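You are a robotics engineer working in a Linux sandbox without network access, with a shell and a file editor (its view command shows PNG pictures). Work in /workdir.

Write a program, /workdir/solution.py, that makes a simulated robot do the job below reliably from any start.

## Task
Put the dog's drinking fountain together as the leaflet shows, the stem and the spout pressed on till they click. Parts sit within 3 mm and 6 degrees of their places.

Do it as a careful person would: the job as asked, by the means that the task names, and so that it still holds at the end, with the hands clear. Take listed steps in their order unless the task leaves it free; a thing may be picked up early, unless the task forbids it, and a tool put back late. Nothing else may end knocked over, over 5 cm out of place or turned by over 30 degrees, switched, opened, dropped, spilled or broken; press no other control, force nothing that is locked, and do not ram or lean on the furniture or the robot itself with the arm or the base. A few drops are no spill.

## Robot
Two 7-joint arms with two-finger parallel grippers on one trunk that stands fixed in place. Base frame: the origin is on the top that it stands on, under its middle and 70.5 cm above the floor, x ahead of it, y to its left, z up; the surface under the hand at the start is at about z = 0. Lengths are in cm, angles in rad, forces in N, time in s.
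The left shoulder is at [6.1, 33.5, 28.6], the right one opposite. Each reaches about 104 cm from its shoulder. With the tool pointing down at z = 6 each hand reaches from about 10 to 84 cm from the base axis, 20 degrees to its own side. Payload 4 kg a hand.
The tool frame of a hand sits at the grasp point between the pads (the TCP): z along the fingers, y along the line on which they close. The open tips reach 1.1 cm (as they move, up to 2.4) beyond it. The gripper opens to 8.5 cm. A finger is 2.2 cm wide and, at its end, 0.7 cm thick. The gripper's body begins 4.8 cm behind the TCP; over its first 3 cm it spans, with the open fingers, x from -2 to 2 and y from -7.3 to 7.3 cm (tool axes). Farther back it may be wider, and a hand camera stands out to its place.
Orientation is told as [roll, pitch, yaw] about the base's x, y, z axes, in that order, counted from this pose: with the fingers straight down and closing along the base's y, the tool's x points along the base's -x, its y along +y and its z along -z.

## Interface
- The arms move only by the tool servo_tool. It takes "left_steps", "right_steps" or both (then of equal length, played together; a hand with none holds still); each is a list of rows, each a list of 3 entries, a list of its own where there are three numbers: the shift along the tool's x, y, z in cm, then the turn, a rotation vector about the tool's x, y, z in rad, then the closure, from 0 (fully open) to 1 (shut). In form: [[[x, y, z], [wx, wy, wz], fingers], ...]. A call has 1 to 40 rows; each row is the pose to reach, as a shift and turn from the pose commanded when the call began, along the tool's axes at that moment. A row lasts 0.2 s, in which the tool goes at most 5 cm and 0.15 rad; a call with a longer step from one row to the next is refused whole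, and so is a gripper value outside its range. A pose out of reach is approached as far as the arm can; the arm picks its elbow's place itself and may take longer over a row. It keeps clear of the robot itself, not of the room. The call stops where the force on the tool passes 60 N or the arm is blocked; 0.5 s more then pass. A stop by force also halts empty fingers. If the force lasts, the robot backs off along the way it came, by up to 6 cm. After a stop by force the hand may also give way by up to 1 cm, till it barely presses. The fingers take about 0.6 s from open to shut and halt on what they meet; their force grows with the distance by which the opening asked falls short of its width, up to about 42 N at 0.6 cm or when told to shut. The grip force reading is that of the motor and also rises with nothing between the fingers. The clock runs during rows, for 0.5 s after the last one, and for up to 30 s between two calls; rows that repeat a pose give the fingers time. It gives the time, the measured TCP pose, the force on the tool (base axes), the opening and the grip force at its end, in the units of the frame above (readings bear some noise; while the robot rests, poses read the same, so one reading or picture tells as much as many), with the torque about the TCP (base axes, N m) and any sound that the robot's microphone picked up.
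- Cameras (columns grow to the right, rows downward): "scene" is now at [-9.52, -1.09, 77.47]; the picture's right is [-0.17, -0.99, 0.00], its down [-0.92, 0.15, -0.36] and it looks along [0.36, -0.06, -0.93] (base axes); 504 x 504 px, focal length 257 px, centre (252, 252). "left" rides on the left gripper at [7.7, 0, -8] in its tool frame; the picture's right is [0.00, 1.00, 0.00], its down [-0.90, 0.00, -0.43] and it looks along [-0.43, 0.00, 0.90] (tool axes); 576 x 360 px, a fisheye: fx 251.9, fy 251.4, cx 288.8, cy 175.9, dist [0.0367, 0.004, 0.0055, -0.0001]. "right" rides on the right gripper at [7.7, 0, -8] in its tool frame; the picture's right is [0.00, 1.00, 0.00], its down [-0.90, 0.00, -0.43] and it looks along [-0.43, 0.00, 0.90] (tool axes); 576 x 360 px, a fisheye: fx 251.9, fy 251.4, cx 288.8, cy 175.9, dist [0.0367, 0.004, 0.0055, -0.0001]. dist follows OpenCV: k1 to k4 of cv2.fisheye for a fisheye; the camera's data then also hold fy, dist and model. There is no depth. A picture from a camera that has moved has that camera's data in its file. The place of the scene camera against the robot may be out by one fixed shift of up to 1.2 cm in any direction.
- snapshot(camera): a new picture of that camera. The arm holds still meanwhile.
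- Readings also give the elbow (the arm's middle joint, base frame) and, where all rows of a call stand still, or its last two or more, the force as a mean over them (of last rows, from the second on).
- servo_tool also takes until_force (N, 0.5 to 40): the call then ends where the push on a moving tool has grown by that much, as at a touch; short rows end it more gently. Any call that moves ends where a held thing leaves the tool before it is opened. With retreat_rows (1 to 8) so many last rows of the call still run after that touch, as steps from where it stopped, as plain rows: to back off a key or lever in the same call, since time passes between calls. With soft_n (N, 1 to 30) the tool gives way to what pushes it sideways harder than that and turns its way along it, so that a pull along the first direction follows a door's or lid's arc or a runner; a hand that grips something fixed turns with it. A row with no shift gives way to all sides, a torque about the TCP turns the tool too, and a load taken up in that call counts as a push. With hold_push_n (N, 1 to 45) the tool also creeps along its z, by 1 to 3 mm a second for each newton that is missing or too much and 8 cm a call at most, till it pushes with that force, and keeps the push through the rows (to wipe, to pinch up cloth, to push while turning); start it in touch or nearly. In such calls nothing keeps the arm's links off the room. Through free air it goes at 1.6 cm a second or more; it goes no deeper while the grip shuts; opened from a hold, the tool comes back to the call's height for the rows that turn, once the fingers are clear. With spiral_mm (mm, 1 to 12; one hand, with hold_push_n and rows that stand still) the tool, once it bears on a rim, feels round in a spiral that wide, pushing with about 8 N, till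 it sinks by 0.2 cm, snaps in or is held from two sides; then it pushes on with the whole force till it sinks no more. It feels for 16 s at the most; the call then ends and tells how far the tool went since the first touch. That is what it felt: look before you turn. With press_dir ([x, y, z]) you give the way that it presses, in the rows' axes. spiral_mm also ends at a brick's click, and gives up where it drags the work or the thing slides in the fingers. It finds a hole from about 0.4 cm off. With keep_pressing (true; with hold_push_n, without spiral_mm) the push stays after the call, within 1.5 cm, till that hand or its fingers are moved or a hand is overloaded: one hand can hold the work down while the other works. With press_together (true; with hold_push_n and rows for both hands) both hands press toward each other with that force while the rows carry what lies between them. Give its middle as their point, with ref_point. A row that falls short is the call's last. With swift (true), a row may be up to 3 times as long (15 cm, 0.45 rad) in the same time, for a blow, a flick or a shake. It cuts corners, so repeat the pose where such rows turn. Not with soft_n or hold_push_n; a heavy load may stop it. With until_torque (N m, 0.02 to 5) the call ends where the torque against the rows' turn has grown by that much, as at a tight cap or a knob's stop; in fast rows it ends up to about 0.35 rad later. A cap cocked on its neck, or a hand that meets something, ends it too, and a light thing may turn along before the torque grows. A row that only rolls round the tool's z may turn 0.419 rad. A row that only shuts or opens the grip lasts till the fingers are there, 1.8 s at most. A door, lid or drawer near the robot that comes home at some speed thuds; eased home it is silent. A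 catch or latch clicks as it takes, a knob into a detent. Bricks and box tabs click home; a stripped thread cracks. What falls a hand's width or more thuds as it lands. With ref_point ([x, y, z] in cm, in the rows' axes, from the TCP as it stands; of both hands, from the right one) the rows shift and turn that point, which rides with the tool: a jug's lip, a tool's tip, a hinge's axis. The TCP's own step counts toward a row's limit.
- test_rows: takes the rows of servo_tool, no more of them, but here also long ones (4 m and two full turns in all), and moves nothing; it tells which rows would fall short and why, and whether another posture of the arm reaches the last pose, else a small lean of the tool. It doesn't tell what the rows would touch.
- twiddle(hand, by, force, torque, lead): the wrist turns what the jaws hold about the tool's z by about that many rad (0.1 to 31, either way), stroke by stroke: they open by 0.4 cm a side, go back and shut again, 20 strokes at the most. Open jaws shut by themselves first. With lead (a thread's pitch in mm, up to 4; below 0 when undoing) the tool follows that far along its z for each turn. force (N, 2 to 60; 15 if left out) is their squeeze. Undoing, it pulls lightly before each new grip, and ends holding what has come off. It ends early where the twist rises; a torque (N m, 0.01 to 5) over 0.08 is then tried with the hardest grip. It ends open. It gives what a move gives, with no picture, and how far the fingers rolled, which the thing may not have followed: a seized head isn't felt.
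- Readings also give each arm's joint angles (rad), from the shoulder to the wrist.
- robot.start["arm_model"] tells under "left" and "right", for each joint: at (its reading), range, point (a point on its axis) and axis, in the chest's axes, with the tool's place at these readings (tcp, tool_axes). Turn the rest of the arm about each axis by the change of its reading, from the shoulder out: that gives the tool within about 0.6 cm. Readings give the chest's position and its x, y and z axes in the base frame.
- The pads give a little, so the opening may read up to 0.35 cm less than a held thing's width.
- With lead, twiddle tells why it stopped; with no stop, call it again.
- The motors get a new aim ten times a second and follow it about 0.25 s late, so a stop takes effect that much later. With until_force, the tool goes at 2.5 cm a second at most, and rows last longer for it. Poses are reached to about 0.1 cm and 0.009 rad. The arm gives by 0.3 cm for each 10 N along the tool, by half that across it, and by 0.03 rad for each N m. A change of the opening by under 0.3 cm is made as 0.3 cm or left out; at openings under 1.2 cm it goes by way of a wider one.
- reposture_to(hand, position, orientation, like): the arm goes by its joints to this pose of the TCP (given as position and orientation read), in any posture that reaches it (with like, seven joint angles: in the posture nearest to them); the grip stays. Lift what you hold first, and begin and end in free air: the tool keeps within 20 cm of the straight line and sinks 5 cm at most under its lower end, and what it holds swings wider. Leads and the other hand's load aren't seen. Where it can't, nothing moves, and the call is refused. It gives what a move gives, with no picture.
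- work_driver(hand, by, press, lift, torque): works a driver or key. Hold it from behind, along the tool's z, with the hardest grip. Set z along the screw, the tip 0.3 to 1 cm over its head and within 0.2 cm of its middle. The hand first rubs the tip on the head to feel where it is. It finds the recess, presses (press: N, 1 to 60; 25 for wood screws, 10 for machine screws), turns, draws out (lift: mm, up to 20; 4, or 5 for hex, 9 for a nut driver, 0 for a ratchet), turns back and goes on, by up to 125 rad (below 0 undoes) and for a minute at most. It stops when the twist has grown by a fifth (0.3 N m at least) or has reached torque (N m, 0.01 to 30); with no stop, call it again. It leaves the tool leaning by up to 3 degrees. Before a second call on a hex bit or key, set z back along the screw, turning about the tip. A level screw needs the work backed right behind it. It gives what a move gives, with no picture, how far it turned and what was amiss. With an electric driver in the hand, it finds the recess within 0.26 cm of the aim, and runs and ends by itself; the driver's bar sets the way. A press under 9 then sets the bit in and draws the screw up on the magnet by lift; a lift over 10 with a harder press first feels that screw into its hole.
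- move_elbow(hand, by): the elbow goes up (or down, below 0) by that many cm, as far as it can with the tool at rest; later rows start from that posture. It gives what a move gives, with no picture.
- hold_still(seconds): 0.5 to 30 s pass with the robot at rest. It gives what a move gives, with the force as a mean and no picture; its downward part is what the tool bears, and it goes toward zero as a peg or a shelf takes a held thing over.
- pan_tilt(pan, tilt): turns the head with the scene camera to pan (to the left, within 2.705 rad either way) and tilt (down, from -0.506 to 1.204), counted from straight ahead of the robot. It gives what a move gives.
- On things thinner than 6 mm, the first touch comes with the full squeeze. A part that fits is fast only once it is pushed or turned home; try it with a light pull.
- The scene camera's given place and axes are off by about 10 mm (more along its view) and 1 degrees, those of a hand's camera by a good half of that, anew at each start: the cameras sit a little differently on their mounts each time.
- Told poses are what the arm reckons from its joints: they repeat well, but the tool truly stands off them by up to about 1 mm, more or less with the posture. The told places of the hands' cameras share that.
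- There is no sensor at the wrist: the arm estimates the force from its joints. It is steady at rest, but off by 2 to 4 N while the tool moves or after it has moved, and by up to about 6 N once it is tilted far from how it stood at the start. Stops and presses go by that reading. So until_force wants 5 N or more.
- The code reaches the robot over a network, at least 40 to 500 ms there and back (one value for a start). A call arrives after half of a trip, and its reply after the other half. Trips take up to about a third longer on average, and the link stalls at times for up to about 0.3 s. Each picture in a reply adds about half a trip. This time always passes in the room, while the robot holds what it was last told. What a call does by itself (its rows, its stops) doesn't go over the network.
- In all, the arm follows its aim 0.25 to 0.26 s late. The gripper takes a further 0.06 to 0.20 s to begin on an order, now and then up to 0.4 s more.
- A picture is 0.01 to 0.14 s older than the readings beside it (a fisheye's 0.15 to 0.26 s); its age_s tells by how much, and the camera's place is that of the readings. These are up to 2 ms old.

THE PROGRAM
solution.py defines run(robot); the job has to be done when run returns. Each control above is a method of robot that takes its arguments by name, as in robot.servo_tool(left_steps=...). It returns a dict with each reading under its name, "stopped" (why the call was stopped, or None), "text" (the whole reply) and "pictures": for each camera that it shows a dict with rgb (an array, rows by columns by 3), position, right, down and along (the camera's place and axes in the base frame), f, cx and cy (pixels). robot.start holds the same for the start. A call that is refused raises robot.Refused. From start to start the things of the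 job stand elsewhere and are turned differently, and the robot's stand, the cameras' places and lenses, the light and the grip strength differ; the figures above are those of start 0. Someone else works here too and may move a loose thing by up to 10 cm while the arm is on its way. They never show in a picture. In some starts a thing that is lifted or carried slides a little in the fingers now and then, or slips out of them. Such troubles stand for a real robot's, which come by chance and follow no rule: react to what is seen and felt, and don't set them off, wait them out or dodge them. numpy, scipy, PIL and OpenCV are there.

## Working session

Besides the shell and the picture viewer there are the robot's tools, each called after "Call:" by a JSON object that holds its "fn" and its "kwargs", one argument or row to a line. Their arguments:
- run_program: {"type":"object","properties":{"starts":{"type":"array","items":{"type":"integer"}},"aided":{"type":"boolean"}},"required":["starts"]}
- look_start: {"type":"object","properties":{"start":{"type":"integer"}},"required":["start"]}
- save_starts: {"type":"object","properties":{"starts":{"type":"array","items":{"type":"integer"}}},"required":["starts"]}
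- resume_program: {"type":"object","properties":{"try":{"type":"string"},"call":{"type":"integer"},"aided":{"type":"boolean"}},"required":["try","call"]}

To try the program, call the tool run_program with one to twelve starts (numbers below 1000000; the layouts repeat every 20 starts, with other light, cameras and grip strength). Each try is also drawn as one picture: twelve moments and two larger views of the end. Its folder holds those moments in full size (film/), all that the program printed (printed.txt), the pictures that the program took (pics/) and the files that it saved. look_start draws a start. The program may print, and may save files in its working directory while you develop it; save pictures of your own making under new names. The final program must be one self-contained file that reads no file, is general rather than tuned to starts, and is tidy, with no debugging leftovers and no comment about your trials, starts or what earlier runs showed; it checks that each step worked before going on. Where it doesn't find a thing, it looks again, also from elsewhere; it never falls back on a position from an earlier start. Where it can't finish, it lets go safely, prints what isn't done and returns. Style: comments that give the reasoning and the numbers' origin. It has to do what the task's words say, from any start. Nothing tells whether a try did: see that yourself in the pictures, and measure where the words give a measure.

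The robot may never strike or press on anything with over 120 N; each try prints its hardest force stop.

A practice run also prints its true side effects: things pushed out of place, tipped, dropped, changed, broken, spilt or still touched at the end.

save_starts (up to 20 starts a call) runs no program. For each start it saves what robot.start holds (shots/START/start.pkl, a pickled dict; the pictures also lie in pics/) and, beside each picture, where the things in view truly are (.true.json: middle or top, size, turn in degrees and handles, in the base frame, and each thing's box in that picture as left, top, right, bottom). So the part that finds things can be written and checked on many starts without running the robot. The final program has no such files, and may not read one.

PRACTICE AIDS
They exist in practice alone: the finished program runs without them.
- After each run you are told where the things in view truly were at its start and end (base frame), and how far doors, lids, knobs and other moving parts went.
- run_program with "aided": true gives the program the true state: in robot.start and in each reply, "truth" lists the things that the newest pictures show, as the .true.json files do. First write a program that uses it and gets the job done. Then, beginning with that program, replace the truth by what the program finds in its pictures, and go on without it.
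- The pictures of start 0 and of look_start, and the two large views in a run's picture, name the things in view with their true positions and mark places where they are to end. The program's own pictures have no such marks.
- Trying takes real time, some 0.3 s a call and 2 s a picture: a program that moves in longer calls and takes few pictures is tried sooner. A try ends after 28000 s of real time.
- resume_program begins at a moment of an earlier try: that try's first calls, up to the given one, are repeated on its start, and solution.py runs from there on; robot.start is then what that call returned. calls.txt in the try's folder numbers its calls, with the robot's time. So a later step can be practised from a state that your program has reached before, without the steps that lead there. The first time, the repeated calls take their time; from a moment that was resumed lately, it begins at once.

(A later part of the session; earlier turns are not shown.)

```bash
cd /workdir && cat src/b_vision.py
```

```text
# ---------------------------------------------------------------- seeing

# The hand camera's told place in the tool frame; its true place is `mount`, found at each start.
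TOLD_MOUNT = pose([7.7, 0.0, -8.0], np.array([[0, -0.9024, -0.431], [1, 0, 0], [0, -0.431, 0.9024]]))
EDGE_STEP = 0.035   # a colour step of this share of the brightness counts as an edge; grain gives a third of it
FEW_POINTS = 25     # fewer edge points than this fit nearly anything
GOOD_FIT = 0.7      # a part in plain view shows 0.8 to 1 of its edge points, a look-alike up to about 0.6
FAIR_FIT = 0.5      # enough where the part is expected, and partly in shadow or against the dark fingers


class View:
    """One picture of a hand's fisheye camera."""

    def __init__(self, picture, mount, opening):
        axes = np.column_stack([picture["right"], picture["down"], picture["along"]])
        told = pose(picture["position"], Rotation.from_matrix(axes).as_matrix())
        self.tool = told @ np.linalg.inv(TOLD_MOUNT)
        self.mount = mount
        self.hand, self.strips = gripper(opening)
        self.focal = np.array([picture["f"], picture["fy"]])
        self.centre = np.array([picture["cx"], picture["cy"]])
        self.lens = np.array([*picture["dist"][::-1], 1.0])
        self.rgb = np.asarray(picture["rgb"], np.float32)
        self.sharp = cv2.GaussianBlur(self.rgb, (0, 0), 0.6)
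        self.soft = cv2.GaussianBlur(self.rgb, (0, 0), 1.2)

    @property
    def camera(self):
        return self.tool @ self.mount

    def pixels(self, points):
        """Pixels of points that are given in the camera's frame."""
        off_axis = np.hypot(points[..., 0], points[..., 1]) + 1e-9
        angle = np.arctan2(off_axis, points[..., 2])
        scale = angle * np.polyval(self.lens, angle * angle) / off_axis
        return points[..., :2] * scale[..., None] * self.focal + self.centre

    def project(self, points):
        return self.pixels(apply(np.linalg.inv(self.camera), points))

    def covers(self, pixels):
        """Inside the frame and the lens's circle of light (290 px), with room for an edge search."""
        size = np.array(self.rgb.shape[1::-1])
        return (((pixels > 5) & (pixels < size - 6)).all(-1)
                & (np.linalg.norm(pixels - self.centre, axis=-1) < 275))

    def in_sight(self, points, others=()):
        """Which points (base frame) are in the picture and not behind the hand or the others."""
        seen = self.covers(self.project(points))
        for shape, T in ((self.hand, self.tool), *others):
            inverse = np.linalg.inv(T)
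            seen &= ~shape.hides(apply(inverse, points), apply(inverse, self.camera[:3, 3]), 0.1)
        return seen

    def edges(self, shape, T, others=()):
        """The edge rows of a shape at pose T that should show."""
        eye = apply(np.linalg.inv(T), self.camera[:3, 3])
        rows = shape.edges(eye)
        return rows if shape is self.strips else rows[self.in_sight(apply(T, rows[:, :3]), others)]

    def trace(self, rows, poses):
        """Pixels and outward normals of edge rows, for one pose or a stack of poses."""
        M = np.linalg.inv(self.camera) @ poses
        turned = [rows[:, i:i + 3] @ np.swapaxes(M[..., :3, :3], -1, -2) for i in (0, 3, 6)]
        points = turned[0] + M[..., None, :3, 3]
        pixels = self.pixels(points)
        along, outward = (self.pixels(points + 0.01 * d) - pixels for d in turned[1:])
        normal = along[..., ::-1] * [1, -1] / (np.linalg.norm(along, axis=-1, keepdims=True) + 1e-12)
        return pixels, normal * np.sign((normal * outward).sum(-1, keepdims=True))

    @staticmethod
    def sample(image, pixels):
        return cv2.remap(image, pixels.astype(np.float32), None, cv2.INTER_LINEAR, borderMode=cv2.BORDER_REPLICATE)

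    def contrast(self, image, pixels, normals, cues):
        """The step of the cue across each pixel, as a share of the brightness there."""
        inner, outer = self.sample(image, pixels - normals), self.sample(image, pixels + normals)
        step = inner - outer
        step = np.where(cues.any(-1), (step * cues).sum(-1), 0.58 * np.linalg.norm(step, axis=-1))
        return step, step / ((inner + outer).mean(-1) / 2 + 40)

    def snap_to_edges(self, rows, T, window):
        """The strongest fitting edge within `window` px of each row: its pixel, the normal, and if there is one."""
        pixels, normals = self.trace(rows, T)
        # The shapes are good to half a millimetre, which is more than a pixel from close by.
        window *= max(1, 22 / np.linalg.norm(T[:3, 3] - self.camera[:3, 3]))
        offsets = 0.5 * np.arange(-round(2 * window) - 1, round(2 * window) + 2)
        track = pixels[:, None] + normals[:, None] * offsets[:, None]
        step, share = self.contrast(self.sharp, track, normals[:, None], rows[:, None, 9:])
        before, here, after = step[:, :-2], step[:, 1:-1], step[:, 2:]
        peak = (here >= before) & (here > after) & (share[:, 1:-1] > EDGE_STEP)
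        best = np.argmax(peak * here * np.exp(-(offsets[1:-1] / window) ** 2), axis=1)
        at = np.arange(len(rows)), best
        fraction = 0.5 * (before[at] - after[at]) / np.minimum(before[at] - 2 * here[at] + after[at], -1e-6)
        offset = offsets[1:-1][best] + 0.5 * np.clip(fraction, -1, 1)
        return pixels + normals * offset[:, None], normals, peak[at]

    def scores(self, shape, poses, others=()):
        """For a stack of nearby poses: the sum of their edges' strengths, over the third that clutter gives."""
        rows = self.edges(shape, poses[len(poses) // 2], others)
        if len(rows) < FEW_POINTS:
            return np.zeros(len(poses))
        some = rows[::1 + len(rows) // 60]
        _, share = self.contrast(self.soft, *self.trace(some, poses), some[:, 9:])
        return (np.tanh(share / (3 * EDGE_STEP)).mean(1) - 0.33) * len(rows)

    def matches(self, shape, T, others=()):
        """For each edge point that should show: whether the picture has an edge within a pixel or so."""
        rows = self.edges(shape, T, others)
        return self.snap_to_edges(rows, T, 1.0)[2] if len(rows) >= FEW_POINTS else np.zeros(FEW_POINTS, bool)


@dataclass
class Fit:
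    pose: np.ndarray
    support: float    # the share of its edge points that the pictures confirm
    evidence: float   # their number, less those expected by chance: it ranks poses that show unlike detail


def judge(views, shape, T, others=()):
    found = np.concatenate([view.matches(shape, T, others) for view in views])
    return Fit(T, found.mean(), found.sum() - FAIR_FIT * len(found))


def ranked(fits):
    return sorted(fits, key=lambda found: -found.evidence)


def best_of(views, shape, poses, others=()):
    """Of a stack of nearby poses, the one whose edges lie best on the pictures', and its score."""
    scores = sum(view.scores(shape, poses, others) for view in views)
    return poses[np.argmax(scores) if scores.any() else len(poses) // 2], scores.max()


def adjust(sightings, spread, windows=(4, 3, 2, 1.5)):
    """Robust least squares on edges, from x = 0 with the prior standard deviations `spread`.

    sightings(x) lists (view, shape, pose, others); it may also set the views' mounts from x.
    """
    spread = np.asarray(spread, float)
    x, free = np.zeros(len(spread)), np.flatnonzero(spread)
    for window in windows:
        matches = []
        for view, shape, T, others in sightings(x):
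            rows = view.edges(shape, T, others)
            if len(rows):
                pixels, normals, found = view.snap_to_edges(rows, T, window)
                matches.append((rows[found, :3], pixels[found], normals[found]))
            else:
                matches.append((np.zeros((0, 3)), np.zeros((0, 2)), np.zeros((0, 2))))

        def misfit(y):
            return np.concatenate([((view.project(apply(T, points)) - pixels) * normals).sum(1)
                                   for (view, _, T, _), (points, pixels, normals) in zip(sightings(y), matches)])

        for _ in range(3):
            error = misfit(x)
            slopes = np.column_stack([(misfit(x + 1e-4 * np.eye(len(x))[i]) - error) / 1e-4 for i in free])
            # Neighbouring edge points err alike, so each counts as if it were good to 1 px only.
            weights = 1 / (1 + (error / (0.3 * window)) ** 2)
            prior = 1 / spread[free] ** 2
            x[free] -= np.linalg.solve(slopes.T @ (slopes * weights[:, None]) + np.diag(prior),
                                       slopes.T @ (weights * error) + prior * x[free])
    return x


def grid(T, directions, reach, step):
    """Poses round T on a line or a square grid, along one or two directions."""
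    count = int(np.ceil(reach / step))
    steps = np.indices([2 * count + 1] * len(directions)).reshape(len(directions), -1).T - count
    poses = np.tile(T, (len(steps), 1, 1))
    poses[:, :3, 3] += step * steps @ np.array(directions)
    return poses


def slide(view, shape, guess, reach, others=()):
    """The best pose within `reach` of the guess on its level, in steps of 2.5 px, and its score."""
    step = np.linalg.norm(guess[:3, 3] - view.camera[:3, 3]) / 100
    return best_of([view], shape, grid(guess, (X, Y), reach, step), others)


def fit(views, shape, guess, spread, reach=0.0, others=()):
    """A shape's pose near `guess`: a level search within `reach`, then least squares about its middle."""
    if reach:
        guess, _ = slide(views[0], shape, guess, reach, others)

    def at(x):
        return shifted(turned_about(guess, shape.middle, turn(x[3:])), x[:3])

    windows = (6, 4, 3, 2, 1.5)[len(views) == 1:]
    x = adjust(lambda x: [(view, shape, at(x), others) for view in views], spread, windows)
    return judge(views, shape, at(x), others)


def distinct(scored, shape, count):
    """The best few poses of (pose, score) pairs, leaving out near repeats."""
    def ends(T):
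        return apply(T, np.array([0 * UP, 2 * shape.middle]))

    kept = []
    for T, _ in sorted(scored, key=second, reverse=True):
        if len(kept) < count and all(abs(ends(T) - ends(other)).max() > 1 for other in kept):
            kept.append(T)
    return kept


def search(view, shape, rests, spread, others=(), within=21):
    """Fits of a shape, in any of its resting poses, anywhere under the camera; the best first.

    The outline changes with the direction of view, so the ground is searched tile by tile.
    """
    tiles = [T[:3, 3] for T in grid(np.eye(4), (X, Y), within, 7) if np.linalg.norm(T[:3, 3]) < within + 2]
    below = view.camera[:3, 3] * [1, 1, 0]
    rough = [max((slide(view, shape, shifted(rest, below + tile), 3.5, others) for rest in rests), key=second)
             for tile in tiles]
    return ranked(fit([view], shape, T, spread, others=others) for T in distinct(rough, shape, 6))


def explore(views, shape, rough, most_tilt, others=()):
    """The pose of a part that lies any way round near `rough`, from pictures taken from several places.

    Hundreds of turns are tried. Each is placed in the first picture, then moved along that line
    of sight until the others agree; later rounds try smaller turns round the best ones.
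    """
    chance = np.random.default_rng(0)
    best, tried = [pose(apply(rough, shape.middle) - shape.middle)], []
    for wobble, reach, count in ((None, 3.0, 300), (0.3, 1.5, 200), (0.1, 0.7, 100)):
        for i in range(count):
            if wobble:
                axes = turn(chance.normal(0, wobble, 3))
            else:
                tilt = np.arccos(chance.uniform(np.cos(most_tilt), 1))
                axes = turn(UP * chance.uniform(0, 2 * np.pi)) @ turn(Y * tilt) @ turn(UP * chance.uniform(0, 2 * np.pi))
            T, _ = slide(views[0], shape, turned_about(best[i % len(best)], shape.middle, axes), reach, others)
            sight = apply(T, shape.middle) - views[0].camera[:3, 3]
            tried.append(best_of(views, shape, grid(T, [sight / np.linalg.norm(sight)], 1.5 * reach, 0.25), others))
        best = distinct(tried, shape, 6)
    # The two ends of a part look much alike, so each is also tried end for end.
    best += [turned_about(T, shape.middle, turn(np.pi * T[:3, 0])) for T in best[:2] if most_tilt > np.pi / 2]
    return ranked(fit(views, shape, T, [0.5] * 3 + [0.2] * 3, others=others) for T in best)[0]
```

```bash
cd /workdir && cat src/c_arm.py
```

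```text
# ---------------------------------------------------------------- moving

OPEN = 8.53
SAFE_TIPS = 16.5   # fingertips pass over the finished fountain, 14.4 cm tall, at this height


class Trouble(Exception):
    """A step didn't work; it may be tried again."""


class Arm:
    """One arm with its gripper and camera.

    Poses are in the base frame, shifted so that this arm's camera sees the table at z = 0.
    """

    def __init__(self, robot, side):
        self.robot, self.side = robot, side
        self.out = 1 if side == "left" else -1   # the sign of y on its own side
        self.shoulder = np.array([6.1, 33.5 * self.out, 28.6])
        self.mount = TOLD_MOUNT
        self.height_shift = 0.0
        self.reading_shift = np.zeros(3)
        self.snapped = False
        self.read(robot.start)
        self.closure = float(np.clip(1 - self.opening / OPEN, 0, 1))

    def read(self, reply):
        axes = Rotation.from_euler("xyz", reply[self.side + "_orientation"]).as_matrix() @ FINGERS_DOWN
        self.told = pose(reply[self.side + "_position"], axes)
        self.opening = reply[self.side + "_width"]
        self.force = np.array(reply[self.side + "_force"])
        self.elbow = np.array(reply[self.side + "_elbow"])
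        self.joints = np.array(reply[self.side + "_joint angles"])
        self.stopped = reply["stopped"]
        self.snapped |= any(line.startswith("heard") and ("snap" in line or "click" in line)
                            for line in reply["text"].splitlines())

    @property
    def tool(self):
        return shifted(self.told, self.reading_shift + UP * self.height_shift)

    def look(self):
        view = View(self.robot.snapshot(camera=self.side)["pictures"][self.side], self.mount, self.opening)
        # The TCP reading and the camera's told place differ by a steady millimetre or so.
        self.reading_shift = view.tool[:3, 3] - self.told[:3, 3]
        view.tool = raised(view.tool, self.height_shift)
        return view

    def look_down(self, xy, height, axes):
        """A picture from straight over xy, with the TCP at this height."""
        goal = pose([*(xy - (axes @ TOLD_MOUNT[:3, 3])[:2]), height], axes)
        self.travel(goal, max(height, SAFE_TIPS + 2.5) if apart(goal, self.tool) > 12 else height, within=0.6)
        return self.look()

    def wait(self, seconds):
        self.read(self.robot.hold_still(seconds=seconds))

    def rows_through(self, poses):
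        steps = np.linalg.inv(self.tool) @ np.array(poses)
        return [[step[:3, 3].tolist(), Rotation.from_matrix(step[:3, :3]).as_rotvec().tolist(), self.closure]
                for step in steps]

    def play(self, poses, **options):
        """Through the poses, until one of the robot's stops ends it.

        The stop for a lost part also comes falsely with a light grip, so pictures decide that.
        """
        while poses:
            self.read(self.robot.servo_tool(**{self.side + "_steps": self.rows_through(poses[:40])}, **options))
            if self.stopped and "left the tool" in self.stopped and "hold_push_n" not in options:
                poses = poses[np.argmin([np.linalg.norm((T - self.tool) * [20, 20, 20, 1]) for T in poses[:40]]):]
            else:
                poses = [] if self.stopped else poses[40:]

    @staticmethod
    def way(start, goal, step):
        """Poses along a straight line. The yaw never passes behind the robot, where the wrist's range ends."""
        yaws = [hand_yaw(start), hand_yaw(goal)]
        rests = [turn(-yaw * UP) @ T[:3, :3] for yaw, T in zip(yaws, (start, goal))]
        lean = Rotation.from_matrix(rests[1] @ rests[0].T).as_rotvec()
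        shift, swing = goal[:3, 3] - start[:3, 3], yaws[1] - yaws[0]
        count = int(max(np.linalg.norm(shift) / step, np.hypot(swing, np.linalg.norm(lean)) / 0.13)) + 1
        return [pose(start[:3, 3] + shift * t, turn((yaws[0] + swing * t) * UP) @ turn(lean * t) @ rests[0])
                for t in np.arange(1, count + 1) / count]

    def go(self, *goals, step=3.5, within=0.3):
        """Through free air to each goal in turn, and then closer if it ends more than `within` off."""
        for _ in range(3):
            poses = []
            for goal in goals:
                poses += self.way(poses[-1] if poses else self.tool, goal, step)
            poses.append(poses[-1])   # one row of rest, since pictures are a quarter second old
            self.play(poses)
            if self.stopped:
                raise Trouble(f"the {self.side} arm {self.stopped}")
            goals = goals[-1:]
            miss = np.linalg.inv(self.tool) @ goals[0]
            off, askew = np.linalg.norm(miss[:3, 3]), Rotation.from_matrix(miss[:3, :3]).magnitude()
            if off < within and askew < 0.012:
                return
        if off > 0.5 or askew > 0.05:
            raise Trouble(f"the {self.side} arm falls {off:.1f} cm short")

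    def travel(self, goal, height, within=0.3):
        """Straight up until the TCP is at `height`, across, and straight down to the goal."""
        corners = [raised(T, height - T[2, 3]) for T in (self.tool, goal) if T[2, 3] < height - 0.3]
        self.go(*corners, goal, within=within)

    def rise(self, by):
        """Straight up, with no aim: after a touch the arm stands off the pose that it was told."""
        self.play(self.way(self.tool, raised(self.tool, by), 2.0))

    def feel_down(self, by, force, step=0.4):
        """Straight down by `by` cm, or until something pushes back. Tells whether something did."""
        self.play(self.way(self.tool, raised(self.tool, -by), max(step, by / 38)), until_force=force)
        return self.stopped is not None

    def press(self, force, seconds=1.4, **options):
        """Push straight down with this force, however the tool leans."""
        down = (-self.tool[2, :3]).tolist()
        self.play([self.tool] * round(seconds / 0.2), hold_push_n=force, press_dir=down, **options)

    def set_opening(self, opening, now=True):
        self.closure = float(np.clip(1 - opening / OPEN, 0, 1))
        if now:
            self.play([self.tool] * 3)

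    def wound(self):
        """The elbow wanders as the hand moves. Past the top it winds the shoulder into its stop."""
        return self.joints[1] < 0.15 or not 0.15 < self.swing() < 1.3

    def unwind(self):
        """Into the posture with the elbow outward, in which the wrist's range covers the whole job."""
        self.rise(max(35 - self.tool[2, 3], 0))
        self.set_opening(OPEN, now=False)
        like = [-0.6, 0.6, -1.2, 1.6, 0.6, 1.6, 2.2]
        self.read(self.robot.reposture_to(hand=self.side, position=[36, 34 * self.out, 32],
                                          orientation=[0, 0, 0.3 * self.out], like=like))

    def park(self):
        """Up and out to its own side, where it leaves the basin to the other arm."""
        if self.wound():
            self.unwind()
        if self.out * self.tool[1, 3] < 28 or self.tool[2, 3] < 23:
            self.travel(pose([32, 36 * self.out, 25], tool_axes(0.3 * self.out, 0.2)), SAFE_TIPS + 2.5, within=1.0)

    def elbow_at(self, T, swing):
        """The elbow's place for a pose, swung outward from its highest place; None if out of reach.

        From the arm's model: the links are 42.1, 31.4 and 31 cm long, and the elbow's range lets
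        the wrist be 24.3 to 73.5 cm from the shoulder.
        """
        axis = T[:3, 3] - 31 * T[:3, 2] - self.shoulder
        span = np.linalg.norm(axis)
        if not 24 < span < 73:
            return None
        axis /= span
        along = (42.1 ** 2 - 31.4 ** 2 + span ** 2) / (2 * span)
        top = UP - axis * axis[2]
        top *= np.sqrt(42.1 ** 2 - along ** 2) / np.linalg.norm(top)
        return self.shoulder + axis * along + turn(-self.out * swing * axis) @ top

    def swing(self):
        """How far the elbow is swung outward now."""
        places = [(swing, self.elbow_at(self.tool, swing)) for swing in np.arange(-1.5, 1.5, 0.05)]
        return min(((swing, np.linalg.norm(place - self.elbow)) for swing, place in places if place is not None),
                   key=second, default=(0, 0))[0]

    def strain(self, T):
        """How far the elbow has to swing outward for a pose; inf if it is out of reach.

        The wrist bends by 2.04 rad, and the hand's roll ends 0.09 rad before the camera faces
        the elbow. Each limit is given some margin here.
        """
        wrist = T[:3, 3] - 31 * T[:3, 2]
        if 25.6 < np.linalg.norm(wrist - self.shoulder) < 71:
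            for swing in np.arange(0, 0.9, 0.1):
                x, y, z = (self.elbow_at(T, swing) - wrist) @ T[:3, :3] / 31.4
                if np.arccos(-z) < 1.95 and (self.out * np.arctan2(y, x) - 0.25) % (2 * np.pi) < 4:
                    return swing
        return np.inf
```

```bash
cd /workdir && cat src/d_job.py
```

```text
# ---------------------------------------------------------------- the job

TRAY = 0.4        # height of the trays' floors
GOOD_FIT = 0.7    # a part in plain view shows 0.8 to 1 of its edge points, a look-alike up to about 0.6
FAIR_FIT = 0.5    # enough where the part is expected, and partly in shadow or against the dark fingers
ROOM = 1.6        # the jaws open by this much more than a part's width


@dataclass(eq=False)
class Part:
    name: str
    shape: Shape
    side: float     # y at which it is first looked for
    height: float
    width: float    # where it is gripped
    grip: float     # height of the grip above its foot
    entry: float    # height of its foot where it first meets its mate
    seat: float     # height of its foot when it is home
    over: float     # height of the tallest thing that it is carried over
    squeeze: float = 0.0
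    clicks: bool = False

    @property
    def swivels(self):
        """All parts but the holder are round, and their turn about the vertical doesn't show."""
        return self.shape is HOLDER


# In the leaflet's order; its first picture is the basin, which stays where it stands.
# The fingertips end 0.8 cm under the grip: above the seat ring and the cups' rims.
PARTS = [
    Part("pump", PUMP, 25, 4.6, 4.0, 2.3, 1.4, 0.8, 8.9),
    Part("foam sleeve", SLEEVE, 25, 2.4, 5.8, 1.4, 5.4, 1.6, 8.9, squeeze=0.35),
    Part("stem", STEM, 25, 8.5, 1.84, 3.5, 5.4, 4.2, 7.0, clicks=True),
    Part("filter holder", HOLDER, 25, 3.0, 3.14, 2.0, 12.7, 5.2, 12.7),
    Part("first filter", FILTER, -37, 2.2, 4.2, 1.8, 6.5, 5.6, 12.7),
    Part("second filter", FILTER, -37, 2.2, 4.2, 1.8, 6.5, 5.6, 12.7),
    Part("dish", DISH, -37, 2.6, 3.2, 1.6, 12.7, 8.2, 12.7),
    Part("spout", SPOUT, 25, 3.1, 4.4, 1.7, 12.7, 11.3, 12.7, clicks=True),
]


def calibrate(views, basin):
    """Find how the camera sits on the hand, from the pads' strips and several views of the basin.

    The strips tie the camera to the fingers; the basin, seen from places far apart, settles
    its aim and the table's height. Each view may be off by the arm's own millimetre.
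    Returns the basin's pose as this arm sees it, or None if the views don't agree.
    """
    first = views[0].mount

    def sightings(x):
        found = []
        for view, own in zip(views, x[9:].reshape(-1, 3)):
            view.mount = first @ pose(x[:3], turn(x[3:6]))
            T = shifted(basin, x[6:9] + own)
            found += [(view, view.strips, view.tool, ()), (view, BASIN, T, ()), (view, SEAT, T, [(BASIN, T)])]
        return found

    x = adjust(sightings, [0.5] * 3 + [0.01] * 3 + [1, 1, 0.1] + [0.06] * 3 * len(views), (10, 8, 6, 4, 3, 2, 1.5))
    agree = all(view.support(shape, T) > GOOD_FIT for view, shape, T, _ in sightings(x) if shape is not SEAT)
    return shifted(basin, x[6:9]) if agree else None


def rough_mount(view):
    """The camera's place on the hand from the pads' strips alone. It is told to within about 1.5 cm."""
    right, down, along = view.camera[:3, :3].T
    tool, _ = max((view.best_of(view.strips, grid(shifted(view.tool, depth * along), right, down, 1.8, 0.09))
                   for depth in np.arange(-1.8, 1.9, 0.3)), key=second)
    first = np.linalg.inv(tool) @ view.camera

    def sightings(x):
        view.mount = first @ pose(x[:3], turn(x[3:6]))
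        return [(view, view.strips, view.tool, ())]

    sightings(adjust(sightings, [0.5] * 3 + [0.007] * 3))
    return view.mount


def clearance(tool, opening, things):
    """The least distance from the hand and its camera to the outsides of things."""
    y, tip = opening / 2, tip_reach(opening)
    boxes = [((-1.1, -y - 1.5, -3), (1.1, y + 1.5, tip)), ((-2, -y - 3.6, -8), (2, y + 3.6, -2.5)),
             ((-4, -5, -20), (4, 5, -7.8)), ((4, -3, -12), (10.5, 3, -6))]
    ring = np.array([heading(a) for a in np.linspace(0, 2 * np.pi, 24, endpoint=False)])
    points = [apply(np.linalg.inv(tool) @ T, ring * outer + [x, 0, z])
              for shape, T in things for x, _, outer, z0, z1 in shape.tubes for z in np.linspace(z0, z1, 5)]
    points = np.vstack(points)
    return min(np.linalg.norm(points - np.clip(points, low, high), axis=1).min() for low, high in boxes)


class Job:
    def __init__(self, robot):
        self.robot = robot
        self.left, self.right = Arm(robot, "left"), Arm(robot, "right")
        self.basin = None   # its pose, with x along the ledges
        self.seen = {}      # loose part -> where it was last seen
        self.placed = {}    # part -> its pose in the basin's frame

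    def note(self, *what):
        pass

    def arm_for(self, y):
        """The arm on that side of the basin; the other one makes room."""
        arm, other = (self.left, self.right) if y > self.basin[1, 3] else (self.right, self.left)
        other.park()
        if arm.wound():
            arm.unwind()
        return arm

    def built(self):
        """The basin and what is in it, as (shape, pose)."""
        return [(BASIN, self.basin)] + [(part.shape, self.basin @ T) for part, T in self.placed.items()]

    # ---- the basin

    def prepare(self, arm):
        """Find the basin with this arm's camera and calibrate the camera on it."""
        for x, y in ((27, 2), (27, 2), (33, 16), (27, -12)):
            views = [arm.look_down((x, arm.out * y), 26, tool_axes(0, 0.2))]
            arm.mount = rough_mount(views[0])
            basin, support = search(views[0], BASIN, [np.eye(4)], [1, 1, 0.3, 0, 0, 0])[0]
            if support < GOOD_FIT:
                continue
            for height, yaw, opening in ((24, 1.4 * arm.out, 2.5), (14, 0, OPEN)):
                arm.set_opening(opening, now=False)
                views.append(arm.look_down(basin[:2, 3], height, tool_axes(yaw, 0.15)))
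            basin = calibrate(views, standing(basin[:2, 3], 0))
            self.note("calib", None, arm, views, basin)
            if basin is not None:
                arm.mount = views[0].mount
                arm.height_shift -= basin[2, 3]
                self.basin = standing(basin[:2, 3], 0, -np.pi / 2)
                return self.survey(arm)
        raise Trouble("the basin isn't found")

    def survey(self, arm, in_hand=None):
        """Find the basin and the turn of its ledges afresh, until two looks agree that it stands still."""
        yaws = yaw_of(self.basin) + np.radians(np.arange(-90, 90, 1.5))
        for _ in range(6):
            view = arm.look_down(self.basin[:2, 3], 21, tool_axes(0, 0.15))
            others = [(in_hand[0], view.tool @ in_hand[1])] if in_hand else []
            T, support = search(view, BASIN, [np.eye(4)], [1, 1, 0.05, 0, 0, 0], others, within=14)[0]
            still = apart(T, self.basin) < 0.3
            if support > GOOD_FIT:
                self.basin = standing(T[:2, 3], 0, yaw_of(self.basin))
                if still:
                    others += self.built()[:1]
                    T, _ = max((view.best_of(LEDGES, standing(T[:2, 3], 0, yaw)[None], others) for yaw in yaws), key=second)
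                    self.basin, support = fit(view, LEDGES, T, [0, 0, 0, 0, 0, 0.05], others=others)
                    self.note("basin", None, view, self.basin, support)
                    return
            arm.wait(1.5)
        raise Trouble("the basin isn't found")

    def follow_basin(self, view, other):
        """Update the basin's place from its rim. Tells whether it still stands about where it stood."""
        T, support = fit(view, BASIN, self.basin, [0.3, 0.3, 0.1, 0, 0, 0], 0.8, [other, *self.built()[1:]])
        self.note("basin", None, view, T, support)
        # The two arms' reckonings of it differ by up to 0.4 cm.
        if support < GOOD_FIT or apart(T, self.basin) > 0.6:
            return False
        self.basin = standing(T[:2, 3], 0, yaw_of(T))
        return True

    # ---- finding and taking a part

    def spot(self, view, part, mirages=()):
        """Where the part stands in this view, or None."""
        spread, others = [1, 1, 0, 0, 0, 0.2 * part.swivels], self.built()
        taken = [*mirages, *(T for other, T in self.seen.items() if other is not part and other.shape is part.shape)]

        def plausible(T, support):
            # A filter has much the pump's outline, but only the filter has rings.
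            return (support > GOOD_FIT and all(apart(T, other) > 2 for other in taken)
                    and not (part.shape is PUMP and fit(view, FILTER, T, spread, 1.5)[1] > GOOD_FIT))

        if part in self.seen and plausible(*(found := fit(view, part.shape, self.seen[part], spread, 1, others))):
            return found[0]
        yaws = np.radians(np.arange(-180, 0, 7.5)) if part.swivels else [0]
        for found in search(view, part.shape, [standing((0, 0), TRAY, yaw) for yaw in yaws], spread, others):
            if plausible(*found):
                self.note("spot", part, view, *found)
                return found[0]
        return None

    def find(self, part, mirages):
        """Look for the part from over its tray, then from elsewhere; its neighbours are noted too."""
        for x, y in ((26, part.side), (30, part.side / 2), (28, self.basin[1, 3]), (30, part.side * 1.4), (26, -part.side)):
            arm = self.arm_for(y)
            arm.set_opening(OPEN, now=False)
            view = arm.look_down((x, y), 24, tool_axes(0.3 * arm.out, 0.22))
            T = self.spot(view, part, mirages)
            if T is not None:
                self.seen[part] = T
                for other in PARTS[PARTS.index(part) + 1:]:
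                    if other.side == part.side and (P := self.spot(view, other)) is not None:
                        self.seen[other] = P
                return T
        raise Trouble(f"the {part.name} isn't found")

    def plan_grip(self, arm, part, T, blocked):
        """The tool's pose for the grip: as upright as the arm's reach allows, and clear of other things."""
        things = [(other.shape, P) for other, P in self.seen.items() if other is not part] + self.built()
        if part.swivels:
            # Across the hub, between the cups; the fingers fit there up to 20 degrees off square.
            along = wrap(yaw_of(T), np.pi)
            yaws = [(along + half + off, 1.2 * abs(off)) for half in (-np.pi, 0, np.pi) for off in (0, -0.3, 0.3)]
        else:
            yaws = [(yaw, 0.0) for yaw in np.arange(-1.5, 1.6, 0.25)]
        options = []
        for yaw, cost in yaws:
            cost += 0.1 * abs(yaw) + sum(np.cos(yaw - bad) ** 4 for bad in blocked)
            for lean in np.arange(0, 0.75, 0.03):
                axes = tool_axes(yaw, lean)
                # A leaning pad's corner dips by 1.1 cm * sin(lean); the grip goes up by part of that.
                point = T[:3, 3] + UP * (part.grip + 0.7 * np.sin(lean))
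                tool = pose(point - axes[:, 2] * (tip_reach(part.width) - 0.8), axes)
                strain = max(arm.strain(tool), arm.strain(raised(tool, 15)))
                if abs(yaw) < 2.1 and strain < np.inf:
                    room = min(clearance(raised(tool, up), part.width + ROOM, things) for up in (0, 3))
                    options.append((tool, cost + lean + 0.3 * strain + 0.5 * max(0, 1.5 - room)))
                    break
        if not options:
            raise Trouble(f"the {part.name} is out of reach")
        return min(options, key=second)[0]

    def take(self, part):
        """Grip the part. Returns the arm and the part's pose in the tool frame."""
        spread = [0.5, 0.5, 0, 0, 0, 0.1 * part.swivels]
        mirages, blocked = [], []
        for _ in range(6):
            T = self.find(part, mirages)
            arm = self.arm_for(T[1, 3])
            tool = self.plan_grip(arm, part, T, blocked)
            offset = tool[:3, 3] - T[:3, 3]
            drop = max(4.5, part.height - part.grip + 2.5)
            # From straight above, then from just over the grip: someone may move it meanwhile.
            arm.set_opening(part.width + ROOM, now=False)
            above = arm.look_down(T[:2, 3], 14, tool[:3, :3])
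            T, support = fit(above, part.shape, T, spread, 1.5, self.built())
            self.note("above", part, above, T, support)
            if support > FAIR_FIT:
                arm.travel(pose(T[:3, 3] + offset + UP * drop, tool[:3, :3]), 14, within=0.15)
                view = arm.look()
                now, support = fit(view, part.shape, T, spread, 1.0, self.built())
                self.note("over", part, view, now, support)
            if support <= FAIR_FIT or apart(now, T) > 0.5:
                print(f"the {part.name} isn't where it was seen; looking again")
                arm.wait(2.0)
                continue
            if arm.feel_down(arm.tool[2, 3] - T[2, 3] - offset[2], 8, step=0.5):
                print(f"something is in the way of the fingers at the {part.name}")
                blocked.append(hand_yaw(tool))
                arm.rise(drop)
                continue
            view = arm.look()
            both = nudged(T, adjust(lambda x: [(v, part.shape, nudged(T, x), self.built()) for v in (above, view)], [0.5, 0.5, 0.5, 0, 0, spread[5]], (6, 4, 3, 2, 1.5)))
            self.note("both", part, view, both, 0)
            now, support = fit(view, part.shape, T, spread, 0.6, self.built())
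            self.note("pregrip", part, view, now, support)
            if support > FAIR_FIT and apart(now, T) < 0.4:
                arm.set_opening(part.width - part.squeeze if part.squeeze else 0)
                if abs(arm.opening - part.width) < 0.45:
                    held = np.linalg.inv(arm.tool) @ now
                    held[1, 3] = 0   # the jaws centre what they hold
                    self.check_grip(arm, part, held, arm.look())
                    return arm, held
                arm.set_opening(part.width + ROOM)
            print(f"the fingers aren't round the {part.name}; looking again")
            arm.rise(drop)
        raise Trouble(f"the {part.name} can't be gripped")

    def check_grip(self, arm, part, held, view):
        """The part's pose in the tool frame as the picture shows it now; it may have slid or swung."""
        if arm.opening < part.width - 0.6:
            raise Trouble(f"the {part.name} has left the fingers")
        flattened = np.diag([1, arm.opening / part.width if part.squeeze else 1, 1, 1])

        def at(x):
            return nudged(shifted(view.tool @ held, view.tool[:3, :3] @ x[:3]), [0, 0, 0, 0, 0, x[3]])

        def sightings(x):
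            shown = view.tool @ flattened @ np.linalg.inv(view.tool) @ at(x)
            return [(view, part.shape, shown, ()), (view, view.strips, shifted(view.tool, view.tool[:3, 1] * x[1]), ())]

        x = adjust(sightings, [0.02, 0.1, 0.02, 0.02 * part.swivels], (6, 4, 3, 2, 1.5))
        self.note("grip", part, view, at(x), view.support(*sightings(x)[0][1:]))
        return np.linalg.inv(view.tool) @ at(x)

    # ---- putting a part in

    def home(self, part):
        """The part's place, by what is in the basin already."""
        by_shape = {p.shape: self.basin @ T for p, T in self.placed.items()}
        if part.shape is FILTER:
            end = -1 if part is PARTS[4] else 1
            return standing(apply(by_shape[HOLDER], end * CUP_X * X), part.seat)
        return standing(by_shape.get(STEM, by_shape.get(PUMP, self.basin))[:2, 3], part.seat, yaw_of(self.basin))

    def aim(self, arm, part, held):
        """The tool's pose with the part upright at its place."""
        target, now = self.home(part), yaw_of(arm.tool @ held)
        if part.swivels:
            yaw = now + wrap(yaw_of(target) - now, np.pi)
        else:
            wanted = 0.0
            if part.shape is FILTER:
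                # The fingers pass on either side of the hub, and the hand leans away from the stem.
                outward = np.arctan2(*(target[:2, 3] - self.basin[:2, 3])[::-1])
                wanted = outward - 0.5 * np.sign(outward)
            yaw = now + wanted - hand_yaw(arm.tool)
        return standing(target[:2, 3], part.seat, yaw) @ np.linalg.inv(held)

    def measure_mates(self, view, in_hand):
        """Refine the places of what the next part goes onto, from a picture that has them in plain view."""
        for mate, T in self.placed.items():
            if mate.shape in (STEM, HOLDER):
                others = [in_hand] + [thing for thing in self.built() if thing[0] is not mate.shape]
                now, support = fit(view, mate.shape, self.basin @ T, [0.15, 0.15, 0, 0, 0, 0.02 * mate.swivels], 0, others)
                self.note("mate", mate, view, now, support)
                if support > FAIR_FIT:
                    self.placed[mate] = np.linalg.inv(self.basin) @ now

    def put(self, arm, part, held):
        """Carry the held part over, line it up and lower it until it is home."""
        for _ in range(3):
            arm.go(raised(arm.tool, max(0, part.over + 2 - (arm.tool @ held)[2, 3])), step=2.5, within=1.0)
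            seated = self.aim(arm, part, held)
            # From here the camera looks straight down on the mate, past the part in the hand.
            aside = seated[:3, 1] * 5 * part.swivels - seated[:3, 0] * [1, 1, 0] * (9.5 if part.shape is DISH else 5)
            arm.go(shifted(seated, aside + UP * (part.over + 2 - part.seat)))
            view = arm.look()
            held = self.check_grip(arm, part, held, view)
            if not self.follow_basin(view, (part.shape, view.tool @ held)):
                print("the basin has moved; looking for it")
                self.survey(arm, (part.shape, held))
                continue
            self.measure_mates(view, (part.shape, view.tool @ held))
            arm.travel(raised(self.aim(arm, part, held), part.entry + 0.8 - part.seat), arm.tool[2, 3], within=0.15)
            held = self.check_grip(arm, part, held, arm.look())
            arm.go(raised(self.aim(arm, part, held), part.entry + 0.5 - part.seat), within=0.08)
            arm.snapped = False
            # Flattened by the jaws, the foam would bind on the pump: it is only started on it, 0.8 cm deep.
            goal = 3.2 if part.squeeze else part.seat
            arm.feel_down(part.entry + 0.5 - goal + 0.6 * (not part.squeeze), 6)
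            short = (arm.tool @ held)[2, 3] - goal
            self.note("down", part, arm, held, short)
            if short > 0.35 and not part.squeeze:
                arm.press(10, spiral_mm=4)
                short = (arm.tool @ held)[2, 3] - goal
                self.note("down", part, arm, held, short)
            if abs(short) < 0.35:
                return held
            print(f"the {part.name} stops {short:.1f} cm above its place; lining it up again")
            arm.rise(part.entry + 1 - goal - short)
        raise Trouble(f"the {part.name} doesn't go in")

    def click(self, arm):
        """Press harder and harder, up to the 45 N that a push fit may need, until the snap is heard."""
        for force in (15, 25, 35, 45):
            if not arm.snapped:
                arm.press(force)
                print("   pressed", force)
        arm.press(3, seconds=1.0)
        return arm.snapped

    def inspect(self, arm, part):
        """Where the part really sits, from a slanting view and one from straight above."""
        guess, others = self.home(part), self.built()
        arm.set_opening(OPEN, now=False)
        height = SAFE_TIPS + 1 if part.seat + part.height > 7 else 12
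        views = [arm.look_down(guess[:2, 3] - [back, 0], height, tool_axes(0, 0.15)) for back in (6, 0)]
        self.follow_basin(views[-1], (part.shape, guess))
        swivel = 0.03 * part.swivels
        now = nudged(guess, adjust(lambda x: [(view, part.shape, nudged(guess, x), others) for view in views],
                                   [0.2, 0.2, 0.3, 0.05, 0.05, swivel], (6, 4, 3, 2, 1.5)))
        self.note("check", part, views[-1], now, min(view.support(part.shape, now, others) for view in views))
        level, support = fit(views[-1], part.shape, guess, [0.1, 0.1, 0, 0, 0, swivel], others=others)
        self.note("level", part, views[-1], level, support)
        if support < FAIR_FIT or now[2, 3] - part.seat > 0.3 or tilt_of(now) > 0.1:
            raise Trouble(f"the {part.name} doesn't sit right")
        self.placed[part] = np.linalg.inv(self.basin) @ level

    def install(self, part):
        for _ in range(3):
            try:
                arm, held = self.take(part)
                self.put(arm, part, held)
                if part.clicks and not self.click(arm):
                    print(f"the {part.name} didn't click")
                arm.set_opening(part.width + ROOM)
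                arm.rise(3)
                del self.seen[part]
                return self.inspect(arm, part)
            except Trouble as trouble:
                print(trouble)
                for arm in (self.left, self.right):
                    if arm.closure > 0.01:
                        arm.look()
                        if arm.opening < part.width - 0.6 or part.squeeze:
                            arm.rise(3)
                            arm.look()
                        else:
                            raise
        raise Trouble(f"the {part.name} isn't in its place")


def run(robot):
    job = Job(robot)
    job.left.unwind()
    job.right.unwind()
    job.prepare(job.right)
    job.right.park()
    job.prepare(job.left)
    for part in PARTS:
        job.install(part)
    job.left.park()
    job.right.park()
```

```bash
cd /workdir && cat src/z_dev.py build.sh sm.sh ds.py pic.py; ls runs
```

```text
# ======== dev wrapper
import pickle as _pk, traceback as _tb, time as _time
np.set_printoptions(precision=2,suppress=True,linewidth=200)
_TN={'pump':'fountain pump','foam sleeve':'foam sleeve','stem':'riser stem','filter holder':'filter holder','first filter':'carbon filter','second filter':'carbon filter','dish':'drinking dish','spout':'fountain spout'}
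class _Rec:
    def __init__(s,r):
        s.r=r; s.start=r.start; s.Refused=r.Refused; s.log=[('start',{},r.start)]; s.truth=[]; s.t=0; s.low=99
    def __getattr__(s,n):
        f=getattr(s.r,n)
        def g(**kw):
            rep=f(**kw); s.log.append((n,kw,rep)); s.t=rep.get('time',s.t)
            if n=='snapshot': s.truth=rep.get('truth') or []
            for h in ('left','right'):
                if h+'_elbow' in rep: s.low=min(s.low,rep[h+'_elbow'][2])
            if n=='reposture_to': print('   repost',s.t,kw['hand'],rep[kw['hand']+'_joint angles'],rep[kw['hand']+'_elbow'])
            ex=[l[:170] for l in rep['text'].split('\n') if not l.startswith(('left_','right_','time','chest','head','taken')) and 'joints allow' not in l and 'as much as was asked' not in l]
            if ex and n!='test_rows': print('   #%d t=%s'%(len(s.log)-1,s.t),ex)
            return rep
        return g
def _err(rec,part,T):
    c=apply(T,UP*part.height/2); L=[t for t in rec.truth if t['name']==_TN[part.name]]
    if not L: return ''
    t=min(L,key=lambda t:np.linalg.norm(c-t['centre']))
    return 'err %s tilt %.0f/%s'%(c-t['centre'],np.degrees(tilt_of(T)),t.get('tilt'))+(' yaw %.1f'%wrap(np.degrees(yaw_of(T))-t['yaw'],180) if part.shape is HOLDER and 'yaw' in t else '')
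def _note(self,kind,part,*a):
    rec=self.left.robot; n='  .%d %s %s'%(len(rec.log)-1,kind,part.name if part else '')
    if kind=='calib':
        arm,views,b=a; d=np.linalg.inv(TOLD_MOUNT)@views[0].mount
        print(n,arm.side,d[:3,3],(Rotation.from_matrix(d[:3,:3]).as_rotvec()*1000).round(),None if b is None else b[:3,3],[t['centre'] for t in rec.truth if t['name']=='fountain basin'])
    elif kind=='basin':
        view,T,s=a; L=[t for t in rec.truth if t['name']=='fountain basin']
        print(n,'%.2f'%s,T[:3,3],*(('err',T[:2,3]-L[0]['centre'][:2],'yaw %.1f'%wrap(np.degrees(yaw_of(T))-L[0]['yaw'],180)) if L else ()))
    elif kind=='down':
        arm,held,short=a; print(n,'short %.2f'%short,'F',arm.force,'at',(arm.tool@held)[:3,3],'lean %.2f'%np.arccos(-arm.tool[2,2]))
    else:
        view,T,s=a
        if T is None: print(n,None); return
        print(n,'%.2f'%s,(np.linalg.inv(view.tool)@T if 'grip' in kind else T)[:3,3],_err(rec,part,T))
Job.note=_note
_run=run
def run(robot):
    import sys,contextlib,io
    rec=_Rec(robot); t0=_time.process_time(); buf=io.StringIO()
    with contextlib.redirect_stdout(sys.stdout if 'REPLAY' in globals() else buf):
        try: _run(rec)
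        except Exception: _tb.print_exc(file=sys.stdout)
        print('lowest elbow',rec.low,'cpu %.0f'%(_time.process_time()-t0),'t',rec.t)
    if 'REPLAY' in globals(): return
    _pk.dump(rec.log,open('log.pkl','wb')); open('dev.txt','w').write(buf.getvalue())
    print('\n'.join([l[:160] for l in buf.getvalue().split('\n') if l and not l.startswith(' ')][-12:]))
#!/bin/bash
cd /workdir
python3 - "$@" <<'PY'
import sys
parts=[open('src/'+f).read().strip('\n') for f in ('head.py','a_geometry.py','b_vision.py','c_arm.py','d_job.py')]
s='\n\n\n'.join(parts)+'\n'
if len(sys.argv)>1 and sys.argv[1]=='dev': s+=open('src/z_dev.py').read()
open('solution.py','w').write(s)
PY
#!/bin/bash
# short summary of runs
for d in $(ls -d runs/$1*); do echo "== $d"; grep -v "^  \.[0-9]* \|repost\|pressed\|heard: snap" $d/dev.txt | cut -c1-190 | head -${2:-14}; done
"""dataset helpers: views with calibrated mounts and true poses"""
import re
from dev import *
TN={'pump':'fountain pump','foam sleeve':'foam sleeve','stem':'riser stem','filter holder':'filter holder','first filter':'carbon filter','second filter':'carbon filter','dish':'drinking dish','spout':'fountain spout'}
def views(run):
    d=glob.glob('/workdir/runs/'+run)[0]; L=pickle.load(open(d+'/log.pkl','rb')); cal={}
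    for l in open(d+'/dev.txt'):
        m=re.match(r'\s+\.(\d+) calib +(\w+) \[(.*?)\] \[(.*?)\] \[(.*?)\]',l)
        if m: f=lambda s:np.array(s.split(),float); cal[m[2]]=(TOLD_MOUNT@pose(f(m[3]),turn(f(m[4])/1000)),f(m[5])[2])
    out={}; last=L[0][2]
    for i,(n,kw,r) in enumerate(L):
        if 'left_width' in r: last=r
        if n=='snapshot' and kw['camera'] in cal:
            s=kw['camera']; v=View(r['pictures'][s],cal[s][0],last[s+'_width']); v.tool=raised(v.tool,-cal[s][1]); v.truth=r.get('truth',[]); v.side=s; v.opening=last[s+'_width']; out[i]=v
    return out
def notes(run,kind):
    d=glob.glob('/workdir/runs/'+run)[0]
    return [(int(m[1]),next(p for p in PARTS if m[2].startswith(p.name))) for l in open(d+'/dev.txt') if (m:=re.match(r'\s+\.(\d+) '+kind+r' (\w.*)',l))]
def true(v,part):
    return [standing(t['centre'][:2],t['centre'][2]-part.height/2,np.radians(t.get('yaw',0))) for t in v.truth if t['name']==TN[part.name] and not t.get('tilt')]
RUNS=['012_start1','012_start2','013_start3','014_start4','014_start6','014_start7','014_start8']+['019_start%d'%s for s in (9,10,11,12,14,15,16)]
"""pic.py RUN call... [scale cols]: pictures by call number"""
import sys,glob,pickle,os
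from PIL import Image,ImageDraw
L=pickle.load(open(glob.glob('runs/'+sys.argv[1]+'*')[0]+'/log.pkl','rb')); sc=float(os.environ.get('S',0.9)); cols=int(os.environ.get('C',2)); ims=[]
for a in sys.argv[2:]:
    i=int(a)
    while L[i][0]!='snapshot': i+=1
    im=Image.fromarray(L[i][2]['pictures'][L[i][1]['camera']]['rgb'])
    if L[i][1]['camera']!='scene': im=im.rotate(180)
    im=im.resize((int(im.width*sc),int(im.height*sc)),Image.LANCZOS); ImageDraw.Draw(im).text((3,3),str(i),fill=(255,255,0)); ims.append(im)
w=max(i.width for i in ims);h=max(i.height for i in ims); W=Image.new('RGB',(w*cols,h*((len(ims)+cols-1)//cols)))
for k,i in enumerate(ims): W.paste(i,((k%cols)*w,(k//cols)*h))
W.save('v/a.png')
002_start0
003_start0
004_start0
005_start0
006_start0
007_start1
008_start1
009_start1
010_start1
011_start1
012_start1
012_start2
012_start3
013_start3
014_start3
014_start4
014_start5
014_start6
014_start7
014_start8
019_start10
019_start11
019_start12
019_start13
019_start14
019_start15
019_start16
019_start9
020_start17
020_start18
020_start19
020_start41
```

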